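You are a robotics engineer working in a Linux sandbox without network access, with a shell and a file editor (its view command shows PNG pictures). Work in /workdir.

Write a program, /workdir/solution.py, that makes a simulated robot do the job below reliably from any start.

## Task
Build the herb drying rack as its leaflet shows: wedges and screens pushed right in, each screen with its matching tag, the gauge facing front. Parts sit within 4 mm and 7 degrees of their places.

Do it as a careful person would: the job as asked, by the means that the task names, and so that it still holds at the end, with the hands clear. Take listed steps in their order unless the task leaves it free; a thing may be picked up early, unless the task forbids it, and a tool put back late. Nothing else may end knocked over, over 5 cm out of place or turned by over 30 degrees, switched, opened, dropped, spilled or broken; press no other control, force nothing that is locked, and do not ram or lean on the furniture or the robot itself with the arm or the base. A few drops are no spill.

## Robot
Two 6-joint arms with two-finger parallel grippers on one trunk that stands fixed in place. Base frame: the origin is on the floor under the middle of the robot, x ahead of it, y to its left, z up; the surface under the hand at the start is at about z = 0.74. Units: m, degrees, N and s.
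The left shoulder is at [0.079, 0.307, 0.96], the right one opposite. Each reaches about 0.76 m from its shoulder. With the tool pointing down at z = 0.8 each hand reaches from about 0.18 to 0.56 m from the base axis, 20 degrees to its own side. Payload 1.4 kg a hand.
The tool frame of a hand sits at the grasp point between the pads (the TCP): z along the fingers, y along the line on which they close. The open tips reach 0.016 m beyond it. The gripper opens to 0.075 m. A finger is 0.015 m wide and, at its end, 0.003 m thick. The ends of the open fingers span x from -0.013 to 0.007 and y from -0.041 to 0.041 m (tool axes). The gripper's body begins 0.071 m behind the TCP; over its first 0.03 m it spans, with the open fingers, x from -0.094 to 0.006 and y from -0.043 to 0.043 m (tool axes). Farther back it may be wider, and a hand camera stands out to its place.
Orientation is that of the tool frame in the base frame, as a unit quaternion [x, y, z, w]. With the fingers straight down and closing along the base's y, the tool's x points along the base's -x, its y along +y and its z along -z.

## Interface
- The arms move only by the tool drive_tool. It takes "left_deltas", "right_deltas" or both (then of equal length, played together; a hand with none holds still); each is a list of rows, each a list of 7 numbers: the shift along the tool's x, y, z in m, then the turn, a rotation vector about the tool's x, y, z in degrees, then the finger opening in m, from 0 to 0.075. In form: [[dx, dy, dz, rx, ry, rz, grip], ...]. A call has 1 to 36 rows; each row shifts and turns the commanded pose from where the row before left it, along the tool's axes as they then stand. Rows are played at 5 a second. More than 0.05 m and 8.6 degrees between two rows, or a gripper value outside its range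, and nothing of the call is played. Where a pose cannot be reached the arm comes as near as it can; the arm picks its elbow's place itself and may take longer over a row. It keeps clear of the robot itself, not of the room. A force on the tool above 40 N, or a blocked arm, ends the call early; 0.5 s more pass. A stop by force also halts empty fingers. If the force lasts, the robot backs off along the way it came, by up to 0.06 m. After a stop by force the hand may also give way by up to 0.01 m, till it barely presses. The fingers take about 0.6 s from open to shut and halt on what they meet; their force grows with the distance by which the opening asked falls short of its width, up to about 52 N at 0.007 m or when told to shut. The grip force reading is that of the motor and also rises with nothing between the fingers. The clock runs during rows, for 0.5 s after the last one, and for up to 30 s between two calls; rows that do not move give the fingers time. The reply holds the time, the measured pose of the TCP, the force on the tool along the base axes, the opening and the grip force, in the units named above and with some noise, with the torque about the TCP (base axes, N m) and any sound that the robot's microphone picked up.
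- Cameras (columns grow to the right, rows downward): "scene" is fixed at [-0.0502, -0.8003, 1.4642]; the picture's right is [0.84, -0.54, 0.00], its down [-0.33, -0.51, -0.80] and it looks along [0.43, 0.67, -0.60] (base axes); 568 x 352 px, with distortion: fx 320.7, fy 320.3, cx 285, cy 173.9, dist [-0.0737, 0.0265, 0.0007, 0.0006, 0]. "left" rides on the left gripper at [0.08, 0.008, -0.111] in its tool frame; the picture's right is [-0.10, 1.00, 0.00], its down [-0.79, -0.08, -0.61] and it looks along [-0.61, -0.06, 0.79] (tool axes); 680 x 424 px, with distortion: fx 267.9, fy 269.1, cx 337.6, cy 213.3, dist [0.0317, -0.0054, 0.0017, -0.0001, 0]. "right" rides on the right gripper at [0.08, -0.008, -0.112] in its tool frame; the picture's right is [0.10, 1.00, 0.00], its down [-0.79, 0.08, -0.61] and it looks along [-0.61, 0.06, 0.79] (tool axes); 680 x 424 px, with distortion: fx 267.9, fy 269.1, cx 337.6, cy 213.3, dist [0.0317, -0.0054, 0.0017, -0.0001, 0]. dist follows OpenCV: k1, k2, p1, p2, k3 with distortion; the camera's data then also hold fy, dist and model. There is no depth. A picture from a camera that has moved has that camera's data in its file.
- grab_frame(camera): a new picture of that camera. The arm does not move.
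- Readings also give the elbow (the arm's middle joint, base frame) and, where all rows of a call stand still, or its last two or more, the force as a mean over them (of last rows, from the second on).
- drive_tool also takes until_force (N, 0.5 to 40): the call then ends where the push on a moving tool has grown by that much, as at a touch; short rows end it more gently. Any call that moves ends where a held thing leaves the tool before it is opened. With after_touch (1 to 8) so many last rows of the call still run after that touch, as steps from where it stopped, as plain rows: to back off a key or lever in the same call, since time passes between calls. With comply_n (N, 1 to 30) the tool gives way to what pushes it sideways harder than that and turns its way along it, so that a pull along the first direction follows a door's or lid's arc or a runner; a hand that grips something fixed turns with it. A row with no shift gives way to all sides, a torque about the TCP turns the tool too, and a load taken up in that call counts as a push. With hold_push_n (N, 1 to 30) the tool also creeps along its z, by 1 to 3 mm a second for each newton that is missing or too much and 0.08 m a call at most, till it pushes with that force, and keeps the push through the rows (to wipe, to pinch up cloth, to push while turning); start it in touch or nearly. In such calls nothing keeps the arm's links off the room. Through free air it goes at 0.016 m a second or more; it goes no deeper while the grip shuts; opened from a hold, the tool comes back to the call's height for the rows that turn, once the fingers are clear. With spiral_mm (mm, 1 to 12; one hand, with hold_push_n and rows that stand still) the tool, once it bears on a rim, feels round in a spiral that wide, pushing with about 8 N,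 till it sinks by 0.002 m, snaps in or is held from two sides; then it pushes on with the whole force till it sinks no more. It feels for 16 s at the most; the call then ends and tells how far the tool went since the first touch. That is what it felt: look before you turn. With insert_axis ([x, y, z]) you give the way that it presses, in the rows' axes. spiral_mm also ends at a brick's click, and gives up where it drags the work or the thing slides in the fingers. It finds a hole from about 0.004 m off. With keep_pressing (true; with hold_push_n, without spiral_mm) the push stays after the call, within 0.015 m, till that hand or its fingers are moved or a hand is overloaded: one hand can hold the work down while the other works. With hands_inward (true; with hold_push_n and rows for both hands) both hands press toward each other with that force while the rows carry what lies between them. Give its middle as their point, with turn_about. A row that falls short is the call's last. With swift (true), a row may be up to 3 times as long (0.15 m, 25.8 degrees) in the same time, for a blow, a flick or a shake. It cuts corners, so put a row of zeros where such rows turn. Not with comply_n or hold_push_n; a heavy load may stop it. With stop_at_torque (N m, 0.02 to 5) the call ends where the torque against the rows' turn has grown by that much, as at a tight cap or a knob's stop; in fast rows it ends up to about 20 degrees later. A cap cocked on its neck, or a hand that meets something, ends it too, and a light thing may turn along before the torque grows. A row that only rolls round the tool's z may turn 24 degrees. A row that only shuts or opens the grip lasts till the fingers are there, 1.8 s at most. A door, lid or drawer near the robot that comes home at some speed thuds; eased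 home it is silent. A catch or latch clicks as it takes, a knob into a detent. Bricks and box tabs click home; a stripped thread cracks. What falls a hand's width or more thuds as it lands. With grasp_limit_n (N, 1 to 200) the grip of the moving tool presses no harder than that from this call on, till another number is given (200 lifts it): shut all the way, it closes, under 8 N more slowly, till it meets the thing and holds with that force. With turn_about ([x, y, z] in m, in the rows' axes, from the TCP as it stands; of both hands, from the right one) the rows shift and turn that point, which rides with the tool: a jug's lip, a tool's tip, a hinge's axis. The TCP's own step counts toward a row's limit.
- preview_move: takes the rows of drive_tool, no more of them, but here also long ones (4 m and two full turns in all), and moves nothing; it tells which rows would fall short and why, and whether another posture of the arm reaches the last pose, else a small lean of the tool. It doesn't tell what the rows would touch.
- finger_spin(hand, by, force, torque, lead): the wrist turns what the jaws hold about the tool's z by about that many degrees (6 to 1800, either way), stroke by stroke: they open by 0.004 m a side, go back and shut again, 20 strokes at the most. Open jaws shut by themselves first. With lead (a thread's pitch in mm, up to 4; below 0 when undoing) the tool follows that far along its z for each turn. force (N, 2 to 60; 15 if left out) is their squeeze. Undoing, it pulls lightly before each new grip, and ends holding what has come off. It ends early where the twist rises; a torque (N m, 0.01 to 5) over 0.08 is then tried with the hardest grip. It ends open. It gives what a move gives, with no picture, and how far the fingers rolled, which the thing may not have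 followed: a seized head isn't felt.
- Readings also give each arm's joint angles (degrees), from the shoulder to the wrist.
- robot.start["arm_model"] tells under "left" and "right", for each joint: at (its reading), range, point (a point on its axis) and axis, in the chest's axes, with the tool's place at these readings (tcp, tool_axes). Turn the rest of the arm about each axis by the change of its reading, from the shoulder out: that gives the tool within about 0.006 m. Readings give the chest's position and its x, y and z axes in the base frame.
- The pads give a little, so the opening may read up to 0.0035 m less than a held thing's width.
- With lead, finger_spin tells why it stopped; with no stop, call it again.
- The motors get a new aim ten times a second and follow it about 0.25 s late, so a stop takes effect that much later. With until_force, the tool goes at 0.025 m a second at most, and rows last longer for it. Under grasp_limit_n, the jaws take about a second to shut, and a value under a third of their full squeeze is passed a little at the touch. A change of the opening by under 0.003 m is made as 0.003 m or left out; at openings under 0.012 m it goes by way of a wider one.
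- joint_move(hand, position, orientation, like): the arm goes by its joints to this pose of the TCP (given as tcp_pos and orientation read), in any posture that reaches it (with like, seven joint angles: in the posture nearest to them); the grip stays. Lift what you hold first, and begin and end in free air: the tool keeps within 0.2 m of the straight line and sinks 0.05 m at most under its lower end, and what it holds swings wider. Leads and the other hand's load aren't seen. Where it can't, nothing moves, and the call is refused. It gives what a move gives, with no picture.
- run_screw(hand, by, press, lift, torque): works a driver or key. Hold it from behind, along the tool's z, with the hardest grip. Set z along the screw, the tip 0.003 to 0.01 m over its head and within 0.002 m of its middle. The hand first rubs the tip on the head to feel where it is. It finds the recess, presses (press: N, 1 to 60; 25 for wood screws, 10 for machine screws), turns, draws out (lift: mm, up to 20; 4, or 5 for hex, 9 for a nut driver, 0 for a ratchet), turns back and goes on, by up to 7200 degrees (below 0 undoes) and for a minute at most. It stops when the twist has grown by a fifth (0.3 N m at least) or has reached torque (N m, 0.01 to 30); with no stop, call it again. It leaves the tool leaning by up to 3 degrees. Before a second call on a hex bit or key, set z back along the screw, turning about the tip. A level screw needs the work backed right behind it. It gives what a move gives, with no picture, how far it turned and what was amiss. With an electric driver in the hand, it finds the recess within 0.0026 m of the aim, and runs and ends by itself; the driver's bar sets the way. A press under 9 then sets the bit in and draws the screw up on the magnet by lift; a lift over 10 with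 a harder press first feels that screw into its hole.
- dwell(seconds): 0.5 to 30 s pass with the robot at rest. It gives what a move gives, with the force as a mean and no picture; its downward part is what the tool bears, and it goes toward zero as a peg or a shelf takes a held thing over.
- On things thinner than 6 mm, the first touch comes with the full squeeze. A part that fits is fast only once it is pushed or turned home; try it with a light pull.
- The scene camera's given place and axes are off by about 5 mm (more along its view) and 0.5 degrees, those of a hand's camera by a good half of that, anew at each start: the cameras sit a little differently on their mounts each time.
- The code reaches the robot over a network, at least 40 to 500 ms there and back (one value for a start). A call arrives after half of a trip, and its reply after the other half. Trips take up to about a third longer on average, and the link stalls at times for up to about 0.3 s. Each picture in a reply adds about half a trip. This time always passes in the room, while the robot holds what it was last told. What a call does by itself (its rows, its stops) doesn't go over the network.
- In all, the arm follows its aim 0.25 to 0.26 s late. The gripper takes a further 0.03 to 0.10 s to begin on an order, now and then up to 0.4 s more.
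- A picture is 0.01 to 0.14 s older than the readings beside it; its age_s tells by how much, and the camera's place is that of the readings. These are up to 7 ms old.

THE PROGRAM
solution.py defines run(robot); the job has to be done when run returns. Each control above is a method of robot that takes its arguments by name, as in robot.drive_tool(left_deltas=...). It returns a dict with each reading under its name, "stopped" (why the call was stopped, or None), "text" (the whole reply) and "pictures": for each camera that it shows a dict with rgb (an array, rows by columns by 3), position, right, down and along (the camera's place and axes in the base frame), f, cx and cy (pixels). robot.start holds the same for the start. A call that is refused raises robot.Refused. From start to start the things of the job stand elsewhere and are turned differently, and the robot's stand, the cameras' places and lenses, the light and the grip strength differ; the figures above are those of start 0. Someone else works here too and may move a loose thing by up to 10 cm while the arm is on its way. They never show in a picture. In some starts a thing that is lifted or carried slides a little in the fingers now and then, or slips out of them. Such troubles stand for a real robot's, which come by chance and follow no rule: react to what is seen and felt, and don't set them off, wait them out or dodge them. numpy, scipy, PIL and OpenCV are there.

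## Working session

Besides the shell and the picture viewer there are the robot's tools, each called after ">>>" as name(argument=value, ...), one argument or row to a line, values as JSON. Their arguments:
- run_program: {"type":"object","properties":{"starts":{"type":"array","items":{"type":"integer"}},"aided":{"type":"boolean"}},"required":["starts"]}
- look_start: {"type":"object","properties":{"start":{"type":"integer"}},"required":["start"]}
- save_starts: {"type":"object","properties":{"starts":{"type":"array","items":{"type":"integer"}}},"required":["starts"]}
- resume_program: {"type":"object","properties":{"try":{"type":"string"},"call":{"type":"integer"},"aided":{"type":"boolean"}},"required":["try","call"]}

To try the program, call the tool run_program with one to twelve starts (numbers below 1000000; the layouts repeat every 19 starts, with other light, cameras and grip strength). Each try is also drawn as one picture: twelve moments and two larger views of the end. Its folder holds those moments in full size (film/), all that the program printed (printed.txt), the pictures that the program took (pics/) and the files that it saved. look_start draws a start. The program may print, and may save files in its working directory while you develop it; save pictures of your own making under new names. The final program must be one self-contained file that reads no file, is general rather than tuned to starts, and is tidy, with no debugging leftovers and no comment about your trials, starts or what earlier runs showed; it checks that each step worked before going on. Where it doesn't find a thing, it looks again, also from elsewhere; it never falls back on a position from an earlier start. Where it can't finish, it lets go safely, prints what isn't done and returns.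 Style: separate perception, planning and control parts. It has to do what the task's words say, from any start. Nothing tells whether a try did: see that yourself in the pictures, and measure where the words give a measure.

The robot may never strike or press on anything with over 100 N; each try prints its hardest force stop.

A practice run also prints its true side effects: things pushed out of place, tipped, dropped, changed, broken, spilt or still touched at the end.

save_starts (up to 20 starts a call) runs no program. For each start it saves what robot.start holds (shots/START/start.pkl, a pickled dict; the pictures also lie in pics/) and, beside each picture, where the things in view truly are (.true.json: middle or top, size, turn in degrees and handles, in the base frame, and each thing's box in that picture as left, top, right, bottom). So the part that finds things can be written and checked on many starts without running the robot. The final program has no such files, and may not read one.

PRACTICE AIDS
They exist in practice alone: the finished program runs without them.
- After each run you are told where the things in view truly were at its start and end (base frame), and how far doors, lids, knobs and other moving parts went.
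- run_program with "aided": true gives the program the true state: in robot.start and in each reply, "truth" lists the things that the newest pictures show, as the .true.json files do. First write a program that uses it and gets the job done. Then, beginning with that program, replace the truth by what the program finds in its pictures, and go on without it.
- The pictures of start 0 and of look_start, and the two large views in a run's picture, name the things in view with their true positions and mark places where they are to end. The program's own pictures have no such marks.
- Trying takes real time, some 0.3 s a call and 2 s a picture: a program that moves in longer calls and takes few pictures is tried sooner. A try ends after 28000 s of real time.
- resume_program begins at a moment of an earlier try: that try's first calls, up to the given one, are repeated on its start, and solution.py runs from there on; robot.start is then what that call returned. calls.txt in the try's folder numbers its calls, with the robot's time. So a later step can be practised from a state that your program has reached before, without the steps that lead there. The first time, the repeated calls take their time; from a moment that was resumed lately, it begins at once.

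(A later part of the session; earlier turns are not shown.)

```bash
cd /workdir && ls && wc -l src/*.py && cat src/78_build.py
```

```text
build.py
dev
lb
lg
pics
runs
shots
solution.py
src
start0
tab.py
tab.txt
v
    27 src/00_head.py
   142 src/10_geometry.py
   268 src/20_shapes.py
   114 src/25_parts.py
   155 src/30_arm.py
   170 src/40_estimate.py
   266 src/42_picture.py
   381 src/44_world.py
   139 src/46_find.py
   221 src/50_space.py
   403 src/52_grips.py
    79 src/54_views.py
   195 src/60_control.py
   144 src/70_scout.py
   208 src/74_handle.py
   114 src/78_build.py
  3026 total
# ==================================================================================================
# Task: the steps of the leaflet
# ==================================================================================================

MOST_MOVES = 16             # for one step, counting those that fail
NEAR_ENOUGH, STRAIGHT_ENOUGH = 2.5 * MM, 6 * DEG


class Builder:
    """Goes through the steps, checks each, and deals with setbacks."""

    def __init__(self, rig):
        self.rig, self.world, self.scout = rig, rig.world, Scout(rig)
        self.handler = Handler(self.scout)

    def locate(self, part, seat):
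        """Finds a part that has gone missing; if that was at its seat, it may have fallen into it."""
        world, depth = self.world, part.kind.depth
        if part.lost_at is not None and gap_between(part.pose, seat_pose(world, seat))[0] < depth + 2 * HOVER:
            last_pose, part.seat = part.pose, seat
            short = np.clip(misfit(world, part)[0], 0, depth) * (part.kind.way[2] == 0)
            assume_seated(world, part, seat, short, 5 * MM)
            part.known = True
            if self.scout.inspect(part, 2):
                return
            world.estimate.reset(part, None, last_pose, LYING_ASKEW)
            world.lose(part)
        self.scout.search(part)

    def choose(self, seat):
        """The part to use for a seat and its next transfer, or None for the transfer."""
        loose = [part for part in self.world.parts if part.kind is seat.kind and part.seat is None]
        plans = [(part, plan_transfer(self.world, part, seat)) for part in [part for part in loose if part.held] or loose]
        return min(plans, key=lambda plan: plan[1].cost if plan[1] else np.inf)

    def attempt(self, seat, action, part, transfer):
        if transfer is None:
            raise Setback(f"no way was found to handle the {part.name}")
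        try:
            action(part, transfer)
        except Setback:
            seat.failed_grips += (transfer.grip,)
            raise

    def sits_right(self, part):
        """Looks at a part in its seat with an open mind about how far it is in."""
        self.world.estimate.loosen(part, np.pad(np.abs(part.kind.way), (0, 3)) * 2 * MM + SHAKEN, part.pose)
        if not self.scout.inspect(part):
            self.world.lose(part)
            raise Setback(f"the {part.name} isn't seen in its seat")
        _, distance, angle = misfit(self.world, part)
        return distance < NEAR_ENOUGH and angle < STRAIGHT_ENOUGH

    def next_move(self, seat):
        """Does whatever comes next for a seat as things stand."""
        world, handler, part = self.world, self.handler, seat.part
        missing = [part for part in world.parts if part.kind is seat.kind and not part.known]
        if part is None and missing:
            self.locate(missing[0], seat)
        elif part is None:
            self.attempt(seat, handler.move, *self.choose(seat))
        elif self.sits_right(part):
            seat.done = True
        else:
            self.attempt(seat, handler.squeeze_home if part.kind.clamp else handler.push_home, part, plan_push(world, part))

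    def recover(self):
        """After a setback, finds out what the hands still hold, and opens those that hold nothing to go on with."""
        world, rig = self.world, self.rig
        rig.pause()
        for arm in world.arms:
            part = world.load_of(arm)
            if part is not None and part.seat is not None:
                assume_seated(world, part, part.seat, max(misfit(world, part)[0], 0.0), 2 * MM)
            elif part is not None and not self.handler.holds(part):
                world.lose(part)
            if world.load_of(arm) is None and rig.orders[arm].opening == 0:
                rig.set_fingers(arm, arm.opening + SPARE_OPENING + 2 * MM)

    def persist(self, action, finished):
        """Repeats an action, whatever its setbacks, till something is finished; returns whether it is."""
        troubled = False
        for _ in range(MOST_MOVES):
            if finished():
                break
            try:
                if troubled:
                    self.recover()
                action()
                troubled = False
            except Setback as setback:
                print(f"Setback: {setback}")
                troubled = True
        return finished()

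    def build(self):
        for seat in self.world.seats:
            if not self.persist(lambda: self.next_move(seat), lambda: seat.done):
                return

    def clear_hand(self, arm):
        part = self.world.load_of(arm)
        if part is not None:
            station = plan_setting_aside(self.world, part)
            if station is None:
                raise Setback(f"there is no place for the {part.name}")
            self.handler.set_down(part, station)
        self.rig.park(arm, NO_POSTURES)


def run(robot):
    builder = Builder(Rig(robot, World(robot.start)))
    builder.scout.survey()
    builder.build()
```

```bash
cd /workdir && cat src/52_grips.py
```

```text
# ==================================================================================================
# Planning: grips, and the way of a part to its seat
# ==================================================================================================

SPARE_OPENING = 10 * MM     # by how much the fingers are wider than a part when they pass it
APPROACH = 24 * MM          # the straight last stretch of a hand's way to a grip
LIFT = 26 * MM
HOVER = 7 * MM              # how far from the mouth of its seat a part is brought
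PAD_POINTS = np.array([(x, 0, z) for z in range(-8, 16, 2) for x in range(6, min(z, 15) - 19, -2)]) * MM
LEAST_ROOM, GOOD_ROOM = 2.5 * DEG, 12 * DEG
LEAST_GAP, GOOD_GAP = 0.7 * MM, 6 * MM
REGRIP_COST, HANDOVER_COST, CLASH_COST = 1.0, 1.6, 100.0
HANDS_APART = 20 * MM
FIRM_HOLD, WEAK_HOLD = 12, 2        # pad points on a part
NO_POSTURES = np.zeros((0, 6))


@dataclass
class Grips:
    """One grip or many: the tool's pose in the part's axes, the width held, the length of the straight
    approach, a cost, and the index of the arm."""
    tool: np.ndarray
    width: np.ndarray
    approach: np.ndarray
    cost: np.ndarray
    arm: np.ndarray

    def __len__(self):
        return len(self.cost)

    def __getitem__(self, chosen):
        return Grips(*(values[chosen] for values in vars(self).values()))

    @staticmethod
    def joined(groups):
        return Grips(*map(np.concatenate, zip(*(vars(group).values() for group in groups))))


def pad_cover(shape, tool, width):
    """How many pad points of the finger with fewer lie on a shape."""
    return min((box_distance(transform(tool, PAD_POINTS + side * (width / 2 - 1.5 * MM) * Y), shape.boxes).min(1) < 0).sum()
               for side in (1, -1))


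def pinch_grips(shape, pinch):
    """The grips on a pair of faces in which the hand is clear of the rest of the shape."""
    width, spots, solids = pinch.width * MM, np.array(pinch.spots, float), Solids([(np.eye(4), shape.boxes)])
    facing = np.array([make_pose(rotation=aligning(Y, side * pinch.normal)) for side in (1, -1)])
    turned = facing[:, None] @ turn(Y, np.arange(0, 360, 5) * DEG)
    tools = (make_pose(spots[:, :3] * MM)[:, None, None, None] @ turned[:, :, None] @ make_pose(-PAD_SPOTS)).reshape(-1, 4, 4)
    count = len(tools)
    grips = Grips(tools, np.full(count, width), np.full(count, APPROACH), np.repeat(spots[:, 3], count // len(spots)), np.zeros(count, int))

    def clear(opening, back, gap):
        points, radii = hand_spheres(opening)
        tools = grips.tool @ make_pose(np.multiply.outer(back, -Z))
        return np.concatenate([solids.clearance(transform(chunk, points), radii, 2 * gap) > gap
                               for chunk in np.array_split(tools, 1 + len(tools) // 300)])

    for spare, back in ((4 * MM, 0), (SPARE_OPENING, 0), (SPARE_OPENING, APPROACH)):
        grips = grips[clear(width + spare, back, 1 * MM)]
    for _ in range(5):
        grips.approach += 15 * MM * ~clear(0.0, grips.approach, 7 * MM)
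    covers = np.array([pad_cover(shape, tool, width) for tool in grips.tool])
    grips.cost += FIRM_HOLD / np.maximum(covers, 1) + grips.approach
    return grips[covers >= (WEAK_HOLD + 2 if pinch.by_tips else FIRM_HOLD)]


def present_grip(part):
    """A held part's grip as it has turned out, and how many pad points it has on the part."""
    grip = part.grip
    in_plane = pose_twist(invert(grip.tool @ PAD) @ invert(part.value) @ PAD) * (1, 0, 1, 0, 1, 0)
    cover = pad_cover(part.shape, grip.tool @ PAD @ twist_pose(in_plane) @ invert(PAD), grip.width)
    return replace(grip, tool=invert(part.value), cost=FIRM_HOLD / max(cover, 1)), cover


@cache
def kind_grips(kind):
    """All grips on a kind of part, for each of the arms."""
    grips = Grips.joined([pinch_grips(kind.shape, pinch) for pinch in kind.pinches])
    return Grips.joined([grips, replace(grips, arm=grips.arm + 1)])


@dataclass(eq=False)
class Station:
    """A pose in which a part is taken or let go, the shift from there to free air, and the level of
    the ground.  At a seat, `short` is how far the part then still has to be pushed; in the air, it
    goes from hand to hand."""
    pose: np.ndarray
    out: np.ndarray
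    cost: float = 0.0
    floor: float = TABLE_LEVEL
    seat: Seat = None
    short: float = 0.0
    lean: float = 0.0
    in_air: bool = False

    def tool_poses(self, grips):
        """For each grip, the tool's poses from the approach with open fingers to free air with the part."""
        there, back = self.pose @ grips.tool, np.multiply.outer(grips.approach, -Z)
        return np.stack([there @ make_pose(back), there @ make_pose(back / 2), there,
                         shifted(there, self.out / 3), shifted(there, self.out)], -3)


@dataclass
class Transfer:
    """One move of a part in one grip; `cost` counts the onward moves to its seat as well."""
    arm: Arm
    grip: Grips
    source: Station
    target: Station
    cost: float
    onward: object = None


def seat_pose(world, seat):
    """Where a seat is, going by the parts that hold it."""
    if not seat.holders:
        return world.base.pose @ seat.nominal
    poses = [holder.part.pose @ invert(holder.nominal) @ seat.nominal for holder in seat.holders]
    if len(poses) == 1:
        return poses[0]
    right, left = (place_of(pose, side * FRAME_OFFSET * MM * Y) for pose, side in zip(poses, (-1, 1)))
    rotation = blend(*poses, [0.5])[0, :3, :3]
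    return make_pose((left + right) / 2, aligning(rotation[:, 1], unit(left - right)) @ rotation)


def nearest_symmetry(world, seat, pose):
    return min(seat.kind.symmetries, key=lambda symmetry: gap_between(seat_pose(world, seat) @ symmetry, pose)[1])


def home_pose(world, part):
    return seat_pose(world, part.seat) @ nearest_symmetry(world, part.seat, part.pose)


def misfit(world, part):
    """How far a part sticks out of its seat, and by what distance and angle it is off in all."""
    home, centre = home_pose(world, part), make_pose(part.shape.centre)
    return (place_of(home, part.shape.centre) - part.centre) @ home[:3, :3] @ part.kind.way, *gap_between(home @ centre, part.pose @ centre)


def assume_seated(world, part, seat, short, doubt):
    """Takes a part to be in a seat, and to stick out of it by about some distance."""
    part.seat, seat.part, holder, way = seat, part, world.holders_of(seat)[0], part.kind.way
    play = spread(0.6, 2.0 if part.shape.small else 0.35) + np.pad(np.abs(way), (0, 3)) * doubt
    world.estimate.reset(part, holder, invert(holder.pose) @ home_pose(world, part) @ make_pose(-short * way), play)


def seat_stations(world, seat):
    kind, pose = seat.kind, seat_pose(world, seat)
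    return [Station(pose @ make_pose(kind.offset(short)) @ turn(Y, lean) @ symmetry,
                    pose[:3, :3] @ (kind.offset(kind.depth + HOVER) - kind.offset(short)),
                    0.4 * (short > 0) + 0.4 * (lean != 0), seat=seat, short=short, lean=lean)
            for short in kind.shortfalls for lean in kind.leans for symmetry in kind.symmetries]


def resting_stations(world, part, count=260):
    """Free places on the board, and ways to lie there, for a part that has to be gripped anew."""
    shape, ground, rng, tries = part.shape, Ground(world, part), world.rng, 20 * count
    ways = [(pose, steady) for pose, steady in shape.rests if pose[2, 2] > 0.99 or not part.kind.level]
    picks = rng.integers(len(ways), size=tries)
    rests, steadiness = (np.array(column)[picks] for column in zip(*ways))
    places = rng.uniform(-1, 1, (tries, 3)) * (world.board.shape.bounds[0, 3:] - 20 * MM) * (1, 1, 0)
    poses = make_pose(places) @ turn(Z, rng.uniform(-np.pi, np.pi, tries)) @ rests
    outline = shape.probes + (25 if shape.small else 8) * MM * unit(shape.probes - shape.centre)
    footing = shape.mass_centre + 0.6 * (shape.corners - shape.mass_centre) + 10 * MM * unit(shape.corners - shape.mass_centre)
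    free = (ground.under(transform(poses, outline)).max(1) < 1 * MM) & (ground.under(transform(poses, footing)).min(1) > -1 * MM)
    return [Station(pose, LIFT * Z, REGRIP_COST + (8 * DEG / steady) ** 2, 0.0)
            for pose, steady in zip(poses[free][:count], steadiness[free])]


def handover_stations(world, part, solids, count=200):
    """Poses in free air, between the arms, for a part to change hands in."""
    rng, shape = world.rng, part.shape
    turns = turn(Z, rng.uniform(-np.pi, np.pi, 3 * count))
    if not (part.kind.level and part.pose[2, 2] > 0.7):
        turns = turns @ turn(X, np.arccos(rng.uniform(-1, 1, 3 * count))) @ turns[::-1]
    places = rng.uniform((0.3, -0.12, 0.88), (0.5, 0.12, 1.1), (3 * count, 3))
    poses = world.robot.pose @ make_pose(places) @ turns @ make_pose(-shape.centre)
    free = solids.clearance(transform(poses, shape.probes), np.zeros(len(shape.probes))) > 0.9 * AMPLE
    return [Station(pose, 0 * Z, HANDOVER_COST, in_air=True) for pose in poses[free][:count]]


def shortfall_cost(value, least, good):
    return np.where(value > least, 0.6 * np.clip((good - value) / (good - least), 0, 1) ** 2, np.inf)


def reach_costs(world, station, grips):
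    """How awkward each grip is at a station, going by the joints and the ground alone."""
    costs = np.full(len(grips), np.inf)
    heights = (station.pose[2] @ grips.tool)
    lowest = (heights[:, :3] @ HAND_OUTLINE.T).min(1) + heights[:, 3] - np.abs(heights[:, 1]) * grips.width / 2
    for index, arm in enumerate(world.arms):
        chosen = (grips.arm == index) & (lowest > station.floor + LEAST_GAP)
        joints = solve_joints(invert(arm.parent.pose) @ station.tool_poses(grips[chosen])[:, ::2])
        costs[chosen] = shortfall_cost(joint_room(joints - arm.errors(arm.joints)).min(1), LEAST_ROOM, GOOD_ROOM)
    return costs


def gap_costs(spaces, station, grips):
    """How tight each grip is at a station; `spaces` has each arm's room without the part."""
    costs = np.zeros(len(grips))
    for index, width in set(zip(grips.arm, grips.width)):
        chosen, space = (grips.arm == index) & (grips.width == width), spaces[index]
        joints = space.arm.joints_for(station.tool_poses(grips[chosen]))
        gaps = np.hstack([space.clearance(rows.reshape(-1, 6), opening, limit=GOOD_GAP).reshape(len(rows), -1)
                          for rows, opening in ((joints[:, :3], width + SPARE_OPENING), (joints[:, 3:], width))])
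        costs[chosen] = shortfall_cost(gaps.min(1), LEAST_GAP, GOOD_GAP)
    return costs


def workable(world, part, station):
    """Whether a held part can be brought to a station as it sits in the fingers."""
    arm, (grip, cover) = part.parent, present_grip(part)
    joints, space = arm.joints_for(station.tool_poses(grip)), Space(world, arm, {part: None}, NO_POSTURES)
    gap = min(space.clearance(joints[:3], grip.width + SPARE_OPENING / 2).min(), space.clearance(joints[3:], grip.width).min())
    return gap > -1 * MM and joint_room(joints).min() > 0 and (cover >= WEAK_HOLD or station.seat is None)


def hand_clashes(grips):
    """For each pair of grips, a prohibitive cost unless two hands can have them at once."""
    centres, radii = transform(grips.tool, HAND_LUMPS[:, :3]), HAND_LUMPS[:, 3]
    gaps = np.array([sphere_gaps(centres, radii, own, radii) for own in centres])
    return CLASH_COST * ((gaps < HANDS_APART) | (grips.arm[:, None] == grips.arm))


class Chains:
    """The ways of moving a part from the first of some stations to one at a seat, with changes of grip
    at the others.  costs has a row for each station and a column for each grip; clearances are added to
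    it only as far as they come to matter."""

    def __init__(self, world, part, stations, grips):
        self.world, self.stations, self.grips = world, stations, grips
        self.spaces = [Space(world, arm, {part: None}, NO_POSTURES) for arm in world.arms]
        self.costs = np.array([reach_costs(world, station, grips) for station in stations])
        self.checked, self.clashes = np.zeros(self.costs.shape, bool), None

    def check(self, station, columns):
        fresh = columns[np.isfinite(self.costs[station, columns]) & ~self.checked[station, columns]]
        self.costs[station, fresh] += gap_costs(self.spaces, self.stations[station], self.grips[fresh])
        self.checked[station, fresh] = True

    def widen(self, stations):
        """Adds stations for changing grip, and keeps only a varied choice of the grips."""
        rng = self.world.rng
        chosen = set(rng.choice(len(self.grips), 250))
        for station, costs in enumerate(self.costs):
            some = np.argsort(costs + self.grips.cost + rng.exponential(2, len(costs)))[:400 // len(self.costs) + 250]
            self.check(station, some)
            chosen.update(some[np.isfinite(costs[some])][:120])
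        chosen = sorted(chosen)
        self.grips, self.stations = self.grips[chosen], self.stations + stations
        self.costs = np.vstack([self.costs[:, chosen], *(reach_costs(self.world, station, self.grips) for station in stations)])
        self.checked, self.clashes = np.pad(self.checked[:, chosen], ((0, len(stations)), (0, 0))), hand_clashes(self.grips)

    def _changes(self, arrived):
        """From the costs of arriving at each station with each grip: for each grip, the least cost of
        going on with it, and the station and the former grip for that."""
        columns = np.arange(len(self.grips))
        former, totals = np.zeros(arrived.shape, int), np.full(arrived.shape, np.inf)
        for row, station in enumerate(self.stations):
            givers = np.flatnonzero(arrived[row] < CLASH_COST)
            if row and station.seat is None and len(givers):
                options = arrived[row, givers, None] + (self.clashes[givers] if station.in_air else 0)
                former[row], totals[row] = givers[options.argmin(0)], options.min(0) + self.costs[row]
        rows = totals.argmin(0)
        return totals[rows, columns] + self.grips.cost, (rows, former[rows, columns])

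    def _cheapest(self, most_moves):
        """The cheapest moves, each as the indices of its two stations and its grip, and their cost."""
        extra, ends = np.array([[s.cost] for s in self.stations]), np.array([[s.seat is not None] for s in self.stations])
        holding, layers, chain, cost = self.costs[0] + self.grips.cost, [], [], CLASH_COST
        while True:
            arrived = holding + self.costs + extra
            target, grip = np.unravel_index(np.where(ends, arrived, np.inf).argmin(), arrived.shape)
            if ends[target] and arrived[target, grip] < cost:
                chain, cost = [], arrived[target, grip]
                for sources, former in reversed(layers):
                    chain.insert(0, (sources[grip], target, grip))
                    target, grip = sources[grip], former[grip]
                chain.insert(0, (0, target, grip))
            if len(layers) + 1 == most_moves:
                return chain, cost
            holding, layer = self._changes(arrived)
            layers.append(layer)

    def _arms_clash(self, station, pair):
        spheres = []
        for grip in (self.grips[column] for column in pair):
            arm = self.world.arms[grip.arm]
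            centres, radii = coarse_spheres(arm, arm.joints_for(station.tool_poses(grip)[:3]), grip.width + SPARE_OPENING)
            spheres += [centres.reshape(-1, 3), radii.ravel()]
        return sphere_gaps(*spheres) < HANDS_APART

    def _confirm(self, chain):
        """Checks what is still unchecked of a chain and of some like it; returns whether nothing was."""
        confirmed = True
        for source, target, grip in chain:
            pair = [source, target]
            for station in pair if not self.checked[pair, grip].all() else ():
                totals = np.where(self.checked[pair].all(0), np.inf, self.costs[pair].sum(0) + self.grips.cost)
                self.check(station, np.union1d(np.argsort(totals)[:24], grip))
                confirmed = False
        for (_, station, giver), (_, _, taker) in zip(chain, chain[1:]):
            if self.stations[station].in_air and self._arms_clash(self.stations[station], (giver, taker)):
                self.clashes[giver, taker], confirmed = CLASH_COST, False
                self.costs[station] += 0.02
        return confirmed

    def best(self, most_moves, worst=CLASH_COST):
        """The first transfer of the best chain, or None if there is none below some cost."""
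        for _ in range(150):
            chain, cost = self._cheapest(most_moves)
            if cost >= worst:
                break
            if self._confirm(chain):
                transfer = None
                for source, target, column in reversed(chain):
                    grip = self.grips[column]
                    transfer = Transfer(self.world.arms[grip.arm], grip, self.stations[source], self.stations[target], cost, transfer)
                return transfer
        return None


def shunning(grips, failed):
    """The grips, with those made dearer that are like some that have failed."""
    likeness = sum((gap_between(grip.tool, grips.tool)[1] < 12 * DEG) & (grips.arm == grip.arm) for grip in failed)
    return replace(grips, cost=grips.cost + 0.25 * likeness)


def plan_transfer(world, part, seat):
    """The next move of a part, held or not, on its best way to a seat, or None."""
    grips = shunning(kind_grips(part.kind), seat.failed_grips)
    if part.held:
        grips = Grips.joined([replace(present_grip(part)[0], cost=np.float64(0))[None], grips])
    chains = Chains(world, part, [Station(part.pose, LIFT * Z), *seat_stations(world, seat)], grips)
    if part.held:
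        chains.costs[0], chains.checked[:, 0] = np.inf, True
        chains.costs[:, 0] = [0.0] + [0.0 if workable(world, part, station) else np.inf for station in chains.stations[1:]]
    direct = chains.best(1)
    if direct is not None and direct.cost < REGRIP_COST + 0.7:
        return direct
    chains.widen(resting_stations(world, part) + handover_stations(world, part, chains.spaces[0].solids))
    return chains.best(3, direct.cost if direct else CLASH_COST) or direct


def plan_push(world, part):
    """How a part that sticks out of its seat is pushed home, or None.  A squeeze ends with the rack upright."""
    seat, start, home = part.seat, part.pose, home_pose(world, part)
    if part.kind.clamp:
        start, home = home @ make_pose(-misfit(world, part)[0] / 2 * part.kind.way), world.base.pose @ seat.nominal
    stations = [Station(start, 0 * Z), Station(home, (start - home)[:3, 3], seat=seat)]
    return Chains(world, part, stations, shunning(kind_grips(part.kind.clamp or part.kind), seat.failed_grips)).best(1)


def plan_setting_aside(world, part):
    """A station at which a held part can be let go: a resting place, or else one as low as may be."""
    resting = sorted(resting_stations(world, part), key=lambda station: station.cost)
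    raised = (replace(station, pose=shifted(station.pose, height * Z)) for height in np.arange(0, 60, 15) * MM for station in resting)
    return next((station for station in raised if workable(world, part, station)), None)


class Course:
    """The straight way of a held part to a station at its seat, by the estimate as it stands.
    Distances are counted back from the station."""

    def __init__(self, world, part, station):
        self.world, self.part, self.station, self.seat, kind = world, part, station, station.seat, part.kind
        self.holders = world.holders_of(self.seat)
        self.attitude = turn(Y, station.lean) @ nearest_symmetry(world, self.seat, station.pose)
        self.short, self.mouth = station.short, kind.depth - station.short
        self.tips = np.array(kind.tips) * MM

    @property
    def way(self):
        return seat_pose(self.world, self.seat)[:3, :3] @ self.part.kind.way

    def pose(self, distance):
        return seat_pose(self.world, self.seat) @ make_pose(self.part.kind.offset(distance + self.short)) @ self.attitude

    def tool(self, distance):
        return self.pose(distance) @ invert(self.part.value)

    @property
    def sideways(self):
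        return abs(self.way[1]) > 0.7

    def give(self):
        """How far the seat may still sway away from a push."""
        swayed = (seat_pose(self.world, self.seat) - self.world.base.pose @ self.seat.nominal)[:3, 3] @ self.way
        return max(LARGEST_SWAY - swayed, 0.0) * self.sideways

    def held_tips(self):
        return transform(self.part.value, self.tips)

    def push(self, force):
        return self.held_tips().mean(0), force * self.way

    def remaining(self):
        """How far the hindmost tip still has to go."""
        return ((transform(self.pose(0), self.tips) - transform(self.part.pose, self.tips)) @ self.way).max()
```

```bash
cd /workdir && cat src/74_handle.py src/70_scout.py
```

```text
# ==================================================================================================
# Task: taking, carrying and fitting parts
# ==================================================================================================

FINGERTIPS = np.array([[0, 0, 10]]) * MM
NUDGED = spread((1.2, 1.2, 0.2), (0.2, 0.2, 1.5))
SHAKEN = spread(0.2, 0.15)
SEEKING_FORCE, SEATING_FORCE = 0.8, 3.0     # newtons
ENTERED = 3 * MM                            # a part that is this far past the mouth has found its way in
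AT_THE_END = 1.5 * MM


def grip_spread(part):
    return LIGHT_GRIP if part.shape.small else FRESH_GRIP


class Handler:
    """Moves single parts."""

    def __init__(self, scout):
        self.scout, self.rig, self.world = scout, scout.rig, scout.world

    def reach(self, part, transfer):
        """Brings the open fingers round a part."""
        arm, rig, opening = transfer.arm, self.rig, transfer.grip.width + SPARE_OPENING
        postures, in_part = arm.joints_for(transfer.source.tool_poses(transfer.grip)), invert(part.pose) @ transfer.source.pose
        rig.set_fingers(arm, min(rig.orders[arm].opening, opening))
        rig.travel(arm, postures[0], postures)
        rig.set_fingers(arm, opening)
        self.world.estimate.loosen(part, SHAKEN if part.parent else NUDGED, make_pose(part.centre))
        if not self.scout.sees(arm, part) and part.parent is None:
            self.world.lose(part)
            raise Setback(f"the {part.name} isn't where it was")
        rig.settle(arm, part.pose @ in_part @ transfer.grip.tool, FINGERTIPS, 1 * MM)

    def grasp(self, part, transfer):
        arm, grip = transfer.arm, transfer.grip
        self.reach(part, transfer)
        self.rig.set_fingers(arm, 0.0)
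        if not -4 * MM < arm.opening - grip.width < 2 * MM or arm.opening < grip.width / 3:
            raise Setback(f"the fingers did not close on the {part.name}")
        error = pose_twist(invert(arm.pose @ PAD) @ part.pose @ grip.tool @ PAD) * (1, 0, 1, 0, 1, 0)
        self.world.estimate.reset(part, arm, PAD @ twist_pose(error) @ invert(grip.tool @ PAD), grip_spread(part), arm.pose @ PAD)
        part.grip = grip

    def take(self, part, transfer):
        self.grasp(part, transfer)
        self.rig.settle(transfer.arm, shifted(transfer.arm.pose, transfer.source.out), FINGERTIPS, 4 * MM)
        self.check_grip(part)

    @staticmethod
    def holds(part):
        width = part.grip.width
        return part.held and part.parent.opening > max(width - 4 * MM, width / 3)

    def check_grip(self, part):
        """Measures how a part sits in the fingers, in which it may have slid."""
        self.world.estimate.loosen(part, 0.5 * grip_spread(part), part.parent.pose @ PAD)
        if not (self.holds(part) and any(self.scout.sees(part.parent, part) for _ in range(2))):
            raise Setback(f"the {part.name} isn't seen in the hand")

    def check_way(self, part, station):
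        if not workable(self.world, part, station):
            raise Setback(f"the {part.name} has shifted in the fingers")

    def carry(self, part, station):
        """Brings a held part to the free end of a station; returns the postures to be taken there."""
        self.check_way(part, station)
        postures = part.parent.joints_for(station.tool_poses(present_grip(part)[0]))
        self.rig.travel(part.parent, postures[-1], postures)
        return postures

    def observe(self, course, postures):
        """Has the free hand's camera look at a part's tips and at what they go into."""
        world, part, eyes = self.world, course.part, []
        other, tips = world.other_arm(part.parent), transform(part.pose, course.tips)
        for holder in course.holders:
            world.estimate.loosen(holder, SHAKEN, holder.pose)
        world.touch_rack()
        while len(eyes) < 3:
            world.doubt_depth(part)
            question = np.vstack([point_rows(tips) @ world.estimate.relative_jacobian(part, holder) for holder in course.holders])
            worth = measuring_worth(world, {part, *course.holders, world.base}, question)
            self.scout.take_view({other: Space(world, other, other_joints=postures)}, tips.mean(0), (0.13, 0.22), worth, shunned=eyes)
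            if self.scout.sees(other, part):
                return
            eyes.append(other.camera.pose[:3, 3])

    def remaining(self, course):
        """How far a part still has to go; a sideways push may have moved the seat, so that takes a look."""
        if course.sideways:
            self.world.touch_rack()
            self.scout.look(self.world.other_arm(course.part.parent))
        return course.remaining()

    def seek(self, course, aside):
        """Tries to get a part's tips into the mouth of its seat, aiming a little aside."""
        arm, rig, push = course.part.parent, self.rig, course.push(SEEKING_FORCE)
        aside = aside - (aside @ course.way) * course.way
        rig.settle(arm, shifted(course.tool(course.mouth + 2 * MM), aside), course.held_tips(), 0.8 * MM, course.way)
        for radius in (0, 2.5 * MM, 5 * MM):
            inside = shifted(course.tool(course.mouth - ENTERED), aside + course.give() * course.way)
            if radius:
                rig.stir(arm, inside, push, radius)
            else:
                rig.glide(arm, inside, push, step=1.5 * MM, rows=6)
            if self.remaining(course) < course.mouth - ENTERED:
                return True
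        return False

    def back_out(self, course):
        self.rig.settle(course.part.parent, course.tool(course.mouth + HOVER), course.held_tips(), 3 * MM)

    def enter(self, course, postures):
        part = course.part
        for doubt in np.array([0, 0.5, 1]) * MM:
            self.check_grip(part)
            self.observe(course, postures)
            self.check_way(part, course.station)
            if self.seek(course, self.world.rng.normal(0, doubt, 3)):
                return
            self.back_out(course)
        raise Setback(f"the {part.name} does not go in")

    def advance(self, course):
        """Takes a part that has entered as near to the end of its course as it will go."""
        arm, rig, force = course.part.parent, self.rig, SEEKING_FORCE
        while force < SEATING_FORCE + 3 and course.remaining() > AT_THE_END:
            before, push = course.remaining(), course.push(min(force, SEATING_FORCE))
            distance = max(before - 25 * MM, 0.0)
            rig.glide(arm, course.tool(distance), push, step=3 * MM, rows=3)
            if self.remaining(course) > distance + max(AT_THE_END, (before - distance) / 2):
                force += 1
                rig.stir(arm, course.tool(max(course.remaining() - 5 * MM, 0.0)), push, 3 * MM)
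        if not course.short:
            rig.glide(arm, course.tool(0.0), course.push(SEATING_FORCE), rows=4)

    def withdraw(self, arm, opening, distance):
        self.rig.set_fingers(arm, opening)
        self.rig.glide(arm, arm.pose @ make_pose(-distance * Z))
        self.world.touch_rack()

    def leave_in_seat(self, course):
        part, arm, short = course.part, course.part.parent, course.short + course.remaining()
        self.rig.relax(arm)
        assume_seated(self.world, part, course.seat, max(short, 0.0), 1 * MM)
        self.withdraw(arm, arm.opening + SPARE_OPENING, part.grip.approach)
        self.scout.look(arm)

    def insert(self, part, station):
        postures = self.carry(part, station)
        course = Course(self.world, part, station)
        self.enter(course, postures)
        self.advance(course)
        if course.remaining() > course.mouth / 3:
            self.back_out(course)
            raise Setback(f"the {part.name} is stuck on its way in")
        self.leave_in_seat(course)

    def set_down(self, part, station):
        arm, rig = part.parent, self.rig
        self.carry(part, station)
        self.check_grip(part)
        corners = transform(part.value, part.shape.corners)
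        rig.settle(arm, shifted(station.pose, 3 * MM * Z) @ invert(part.value), corners, 1 * MM)
        rig.glide(arm, station.pose @ invert(part.value), (corners.mean(0), -SEEKING_FORCE * Z), rows=4)
        rig.relax(arm)
        self.world.estimate.reset(part, None, shifted(station.pose, (part.pose - station.pose)[:3, 3] * (1, 1, 0)), NUDGED)
        self.withdraw(arm, arm.opening + SPARE_OPENING, part.grip.approach)
        if not self.scout.sees(arm, part):
            self.world.lose(part)

    def hand_over(self, part, onward):
        giver, approach = part.parent, part.grip.approach
        self.carry(part, onward.source)
        self.check_grip(part)
        self.grasp(part, replace(onward, source=replace(onward.source, pose=part.pose)))
        self.rig.relax(giver)
        self.withdraw(giver, giver.opening + SPARE_OPENING, approach)
        self.check_grip(part)

    def move(self, part, transfer):
        """Makes a transfer, and those after it, till the part is let go."""
        if not part.held:
            self.take(part, transfer)
        while transfer.target.in_air:
            transfer = transfer.onward
            self.hand_over(part, transfer)
        (self.insert if transfer.target.seat else self.set_down)(part, transfer.target)

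    def push_home(self, part, transfer):
        self.grasp(part, transfer)
        self.check_grip(part)
        course = Course(self.world, part, transfer.target)
        self.advance(course)
        self.leave_in_seat(course)

    def squeeze_home(self, part, transfer):
        """Closes the fingers on a wedge's head and the tenon that it goes through, and sets the rack upright by them."""
        arm, rig = transfer.arm, self.rig
        self.reach(part, transfer)
        rig.set_fingers(arm, 0.0)
        rig.settle(arm, transfer.target.pose @ transfer.grip.tool, FINGERTIPS, 1 * MM)
        rig.relax(arm)
        assume_seated(self.world, part, part.seat, max(arm.opening - WEDGED_WIDTH, 0.0), 1 * MM)
        self.withdraw(arm, transfer.grip.width, transfer.grip.approach)


# ==================================================================================================
# Task: looking round
# ==================================================================================================

# Poses for the first pictures, in the robot's frame: y of the left and of the right hand, and pitch.
LOOKOUTS = ((0.14, -0.2, 12), (0.05, -0.28, 20), (0.22, -0.1, 5), (0.1, -0.24, 28))
SCAN_HEIGHT = 110 * MM
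CLOSE_HEIGHT = 80 * MM


class Scout:
    """Moves the hand cameras to find things and to measure them."""

    def __init__(self, rig):
        self.rig, self.world = rig, rig.world

    def look(self, arm):
        picture = self.rig.picture(arm)
        self.world.fuse(picture)
        return picture

    def sees(self, arm, part):
        picture = self.look(arm)
        return picture.matched and picture.fits[part].score > LIKELY_THERE

    def take_view(self, spaces, foci, distances, worth, lowest=0.0, shunned=()):
        """Moves a camera to the best view that can be reached, and returns its arm."""
        for _ in range(3):
            for arm, joints in ranked_views(self.world, spaces, foci, distances, worth, lowest, shunned)[:3]:
                if self.rig.try_travel(arm, joints):
                    return arm
            distances, shunned = (distances[0], 1.3 * distances[1]), shunned[1:]
        raise Setback("there is no place to look from")

    def both_spaces(self):
        return {arm: Space(self.world, arm) for arm in self.world.arms if self.world.load_of(arm) is None}

    def find_board(self):
        """Looks at the board from high up, till both cameras agree with one place for it."""
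        world, first_belief = self.world, self.world.estimate.belief()
        for *sideways, pitch in LOOKOUTS:
            world.estimate.restore(first_belief)
            goals = [solve_joints(invert(ARM_ROOTS[arm.side]) @ aimed_tool((0.3, y, 1.05), 0.0, pitch * DEG))
                     for arm, y in zip(world.arms, sideways)]
            for arm, goal in [*zip(world.arms, goals)] * 2:
                if length(goal - arm.joints) > 3 * DEG:
                    self.rig.try_travel(arm, goal)
            pictures = [self.look(arm) for arm in world.arms]
            if all(p.matched and p.fits[world.board].edges > 0.55 and p.fits[world.base].edges > 0.45 for p in pictures):
                return pictures
        raise Setback("the work board was not found")

    def scan(self, near=None, reach=0.15):
        """Pictures that together show the work area, or the reach around a point, from above."""
        world = self.world
        grid = area_grid(20 * MM)
        points = np.column_stack([grid, Ground(world, None, 0.0 if near is None else near[2]).under(grid) + 5 * MM])
        needs = np.where(near_board(world, grid), 1.0, 0.3) if near is None else np.maximum(1 - length(grid - near[:2]) / reach, 0)
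        whole, pictures = needs.sum(), []
        while len(pictures) < 2 or (len(pictures) < 9 and needs.sum() > 0.25 * whole):
            foci = points[world.rng.choice(len(points), 200, p=needs ** 2 / (needs ** 2).sum())]
            arm = self.take_view(self.both_spaces(), foci, (0.26, 0.36), covering_worth(points, needs), SCAN_HEIGHT)
            pictures.append(self.look(arm))
            needs = needs * (1 - 0.8 * sharpness(Sight(world, arm), arm.camera.pose, points))
        return [picture for picture in pictures if picture.matched]

    def view_of(self, part, shunned=(), arms=None):
        """Moves a camera to where it can best measure a part that lies somewhere; returns its arm."""
        world = self.world
        question = point_rows(transform(part.pose, box_corners(part.shape.bounds))) @ part.jacobian(world.estimate.size)
        worth = measuring_worth(world, [part, world.board, world.base], question)
        spaces = {arm: space for arm, space in self.both_spaces().items() if arms is None or arm in arms}
        return self.take_view(spaces, part.centre, np.array([0.15, 0.2]) + part.shape.radius / 2, worth, CLOSE_HEIGHT, shunned)

    def examine(self, part, pose, pictures):
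        """Looks closely where a part is supposed to lie, and takes it as known if it is seen there."""
        close = []
        while len(close) < 4:
            self.world.estimate.reset(part, None, pose, LYING_ASKEW)
            part.known = True
            arm = self.view_of(part, [picture.pose[:3, 3] for picture in close])
            part.known = False
            close.append(self.look(arm))
            fit = best_place(self.world, part, close, pictures, part.centre)
            pose, enough = part.pose, len(close) >= 1 + part.shape.small
            if fit.edges < HARDLY_THERE or (enough and fit.score > SURELY_THERE):
                break
        part.known = fit.edges > HARDLY_THERE and fit.score > LIKELY_THERE
        return part.known

    def find(self, part, pictures, near=None, reach=0.15):
        """Tries the likeliest places for a part that some pictures suggest."""
        part.known = False
        centres = [near] if near is None or near[2] < 50 * MM else [near, near * (1, 1, 0)]
        places = [place for centre in centres if pictures for place in lying_places(self.world, part, pictures, centre, reach)]
        places.sort(key=lambda place: -place[1])
        return any(self.examine(part, pose, pictures) for pose, _, _ in distinct_places(places, 2, 50 * MM))

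    def search(self, part):
        """Looks for a part that isn't where it was thought to be, in ever wider circles."""
        near = part.lost_at
        for arm in self.world.arms:
            self.rig.rise(arm)
        self.world.searching = True
        try:
            for reach in (0.13, 0.25, None, None) if near is not None else (None, None, None):
                centre = near if reach else None
                if self.find(part, self.scan(centre, reach), centre, reach):
                    return
        finally:
            self.world.searching = False
        raise Setback(f"the {part.name} was not found")

    def inspect(self, part, most_views=3):
        """Measures how a part lies in its seat; returns whether it was seen there."""
        world, eyes, holders = self.world, [], self.world.holders_of(part.seat)
        while len(eyes) < most_views:
            rows = point_rows(transform(part.pose, box_corners(part.shape.bounds)))
            worth = measuring_worth(world, {part, *holders, world.base}, rows @ world.estimate.relative_jacobian(part, holders[0]))
            arm = self.take_view(self.both_spaces(), part.centre, np.array([0.14, 0.2]) + part.shape.radius / 2, worth, shunned=eyes)
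            if self.sees(arm, part):
                return True
            eyes.append(arm.camera.pose[:3, 3])
        return False

    def survey(self):
        """Finds the board and as many of the parts as show up."""
        world = self.world
        pictures = self.find_board()
        for name, poses in HOLDER_POSES.items():
            parts = [part for part in world.parts if part.name == name]
            for part, pose in zip(parts, poses) if len(parts) == len(poses) else ():
                world.estimate.reset(part, None, pose, IN_HOLDER)
                part.known = True
        pictures += self.scan()
        for _ in range(3):
            missing = [part for part in world.parts if not part.known]
            missing.sort(key=lambda part: -np.prod(np.ptp(part.shape.corners, axis=0)))
            if all([self.find(part, pictures) for part in missing]):
                break
            pictures = self.scan()
        world.searching = False
```

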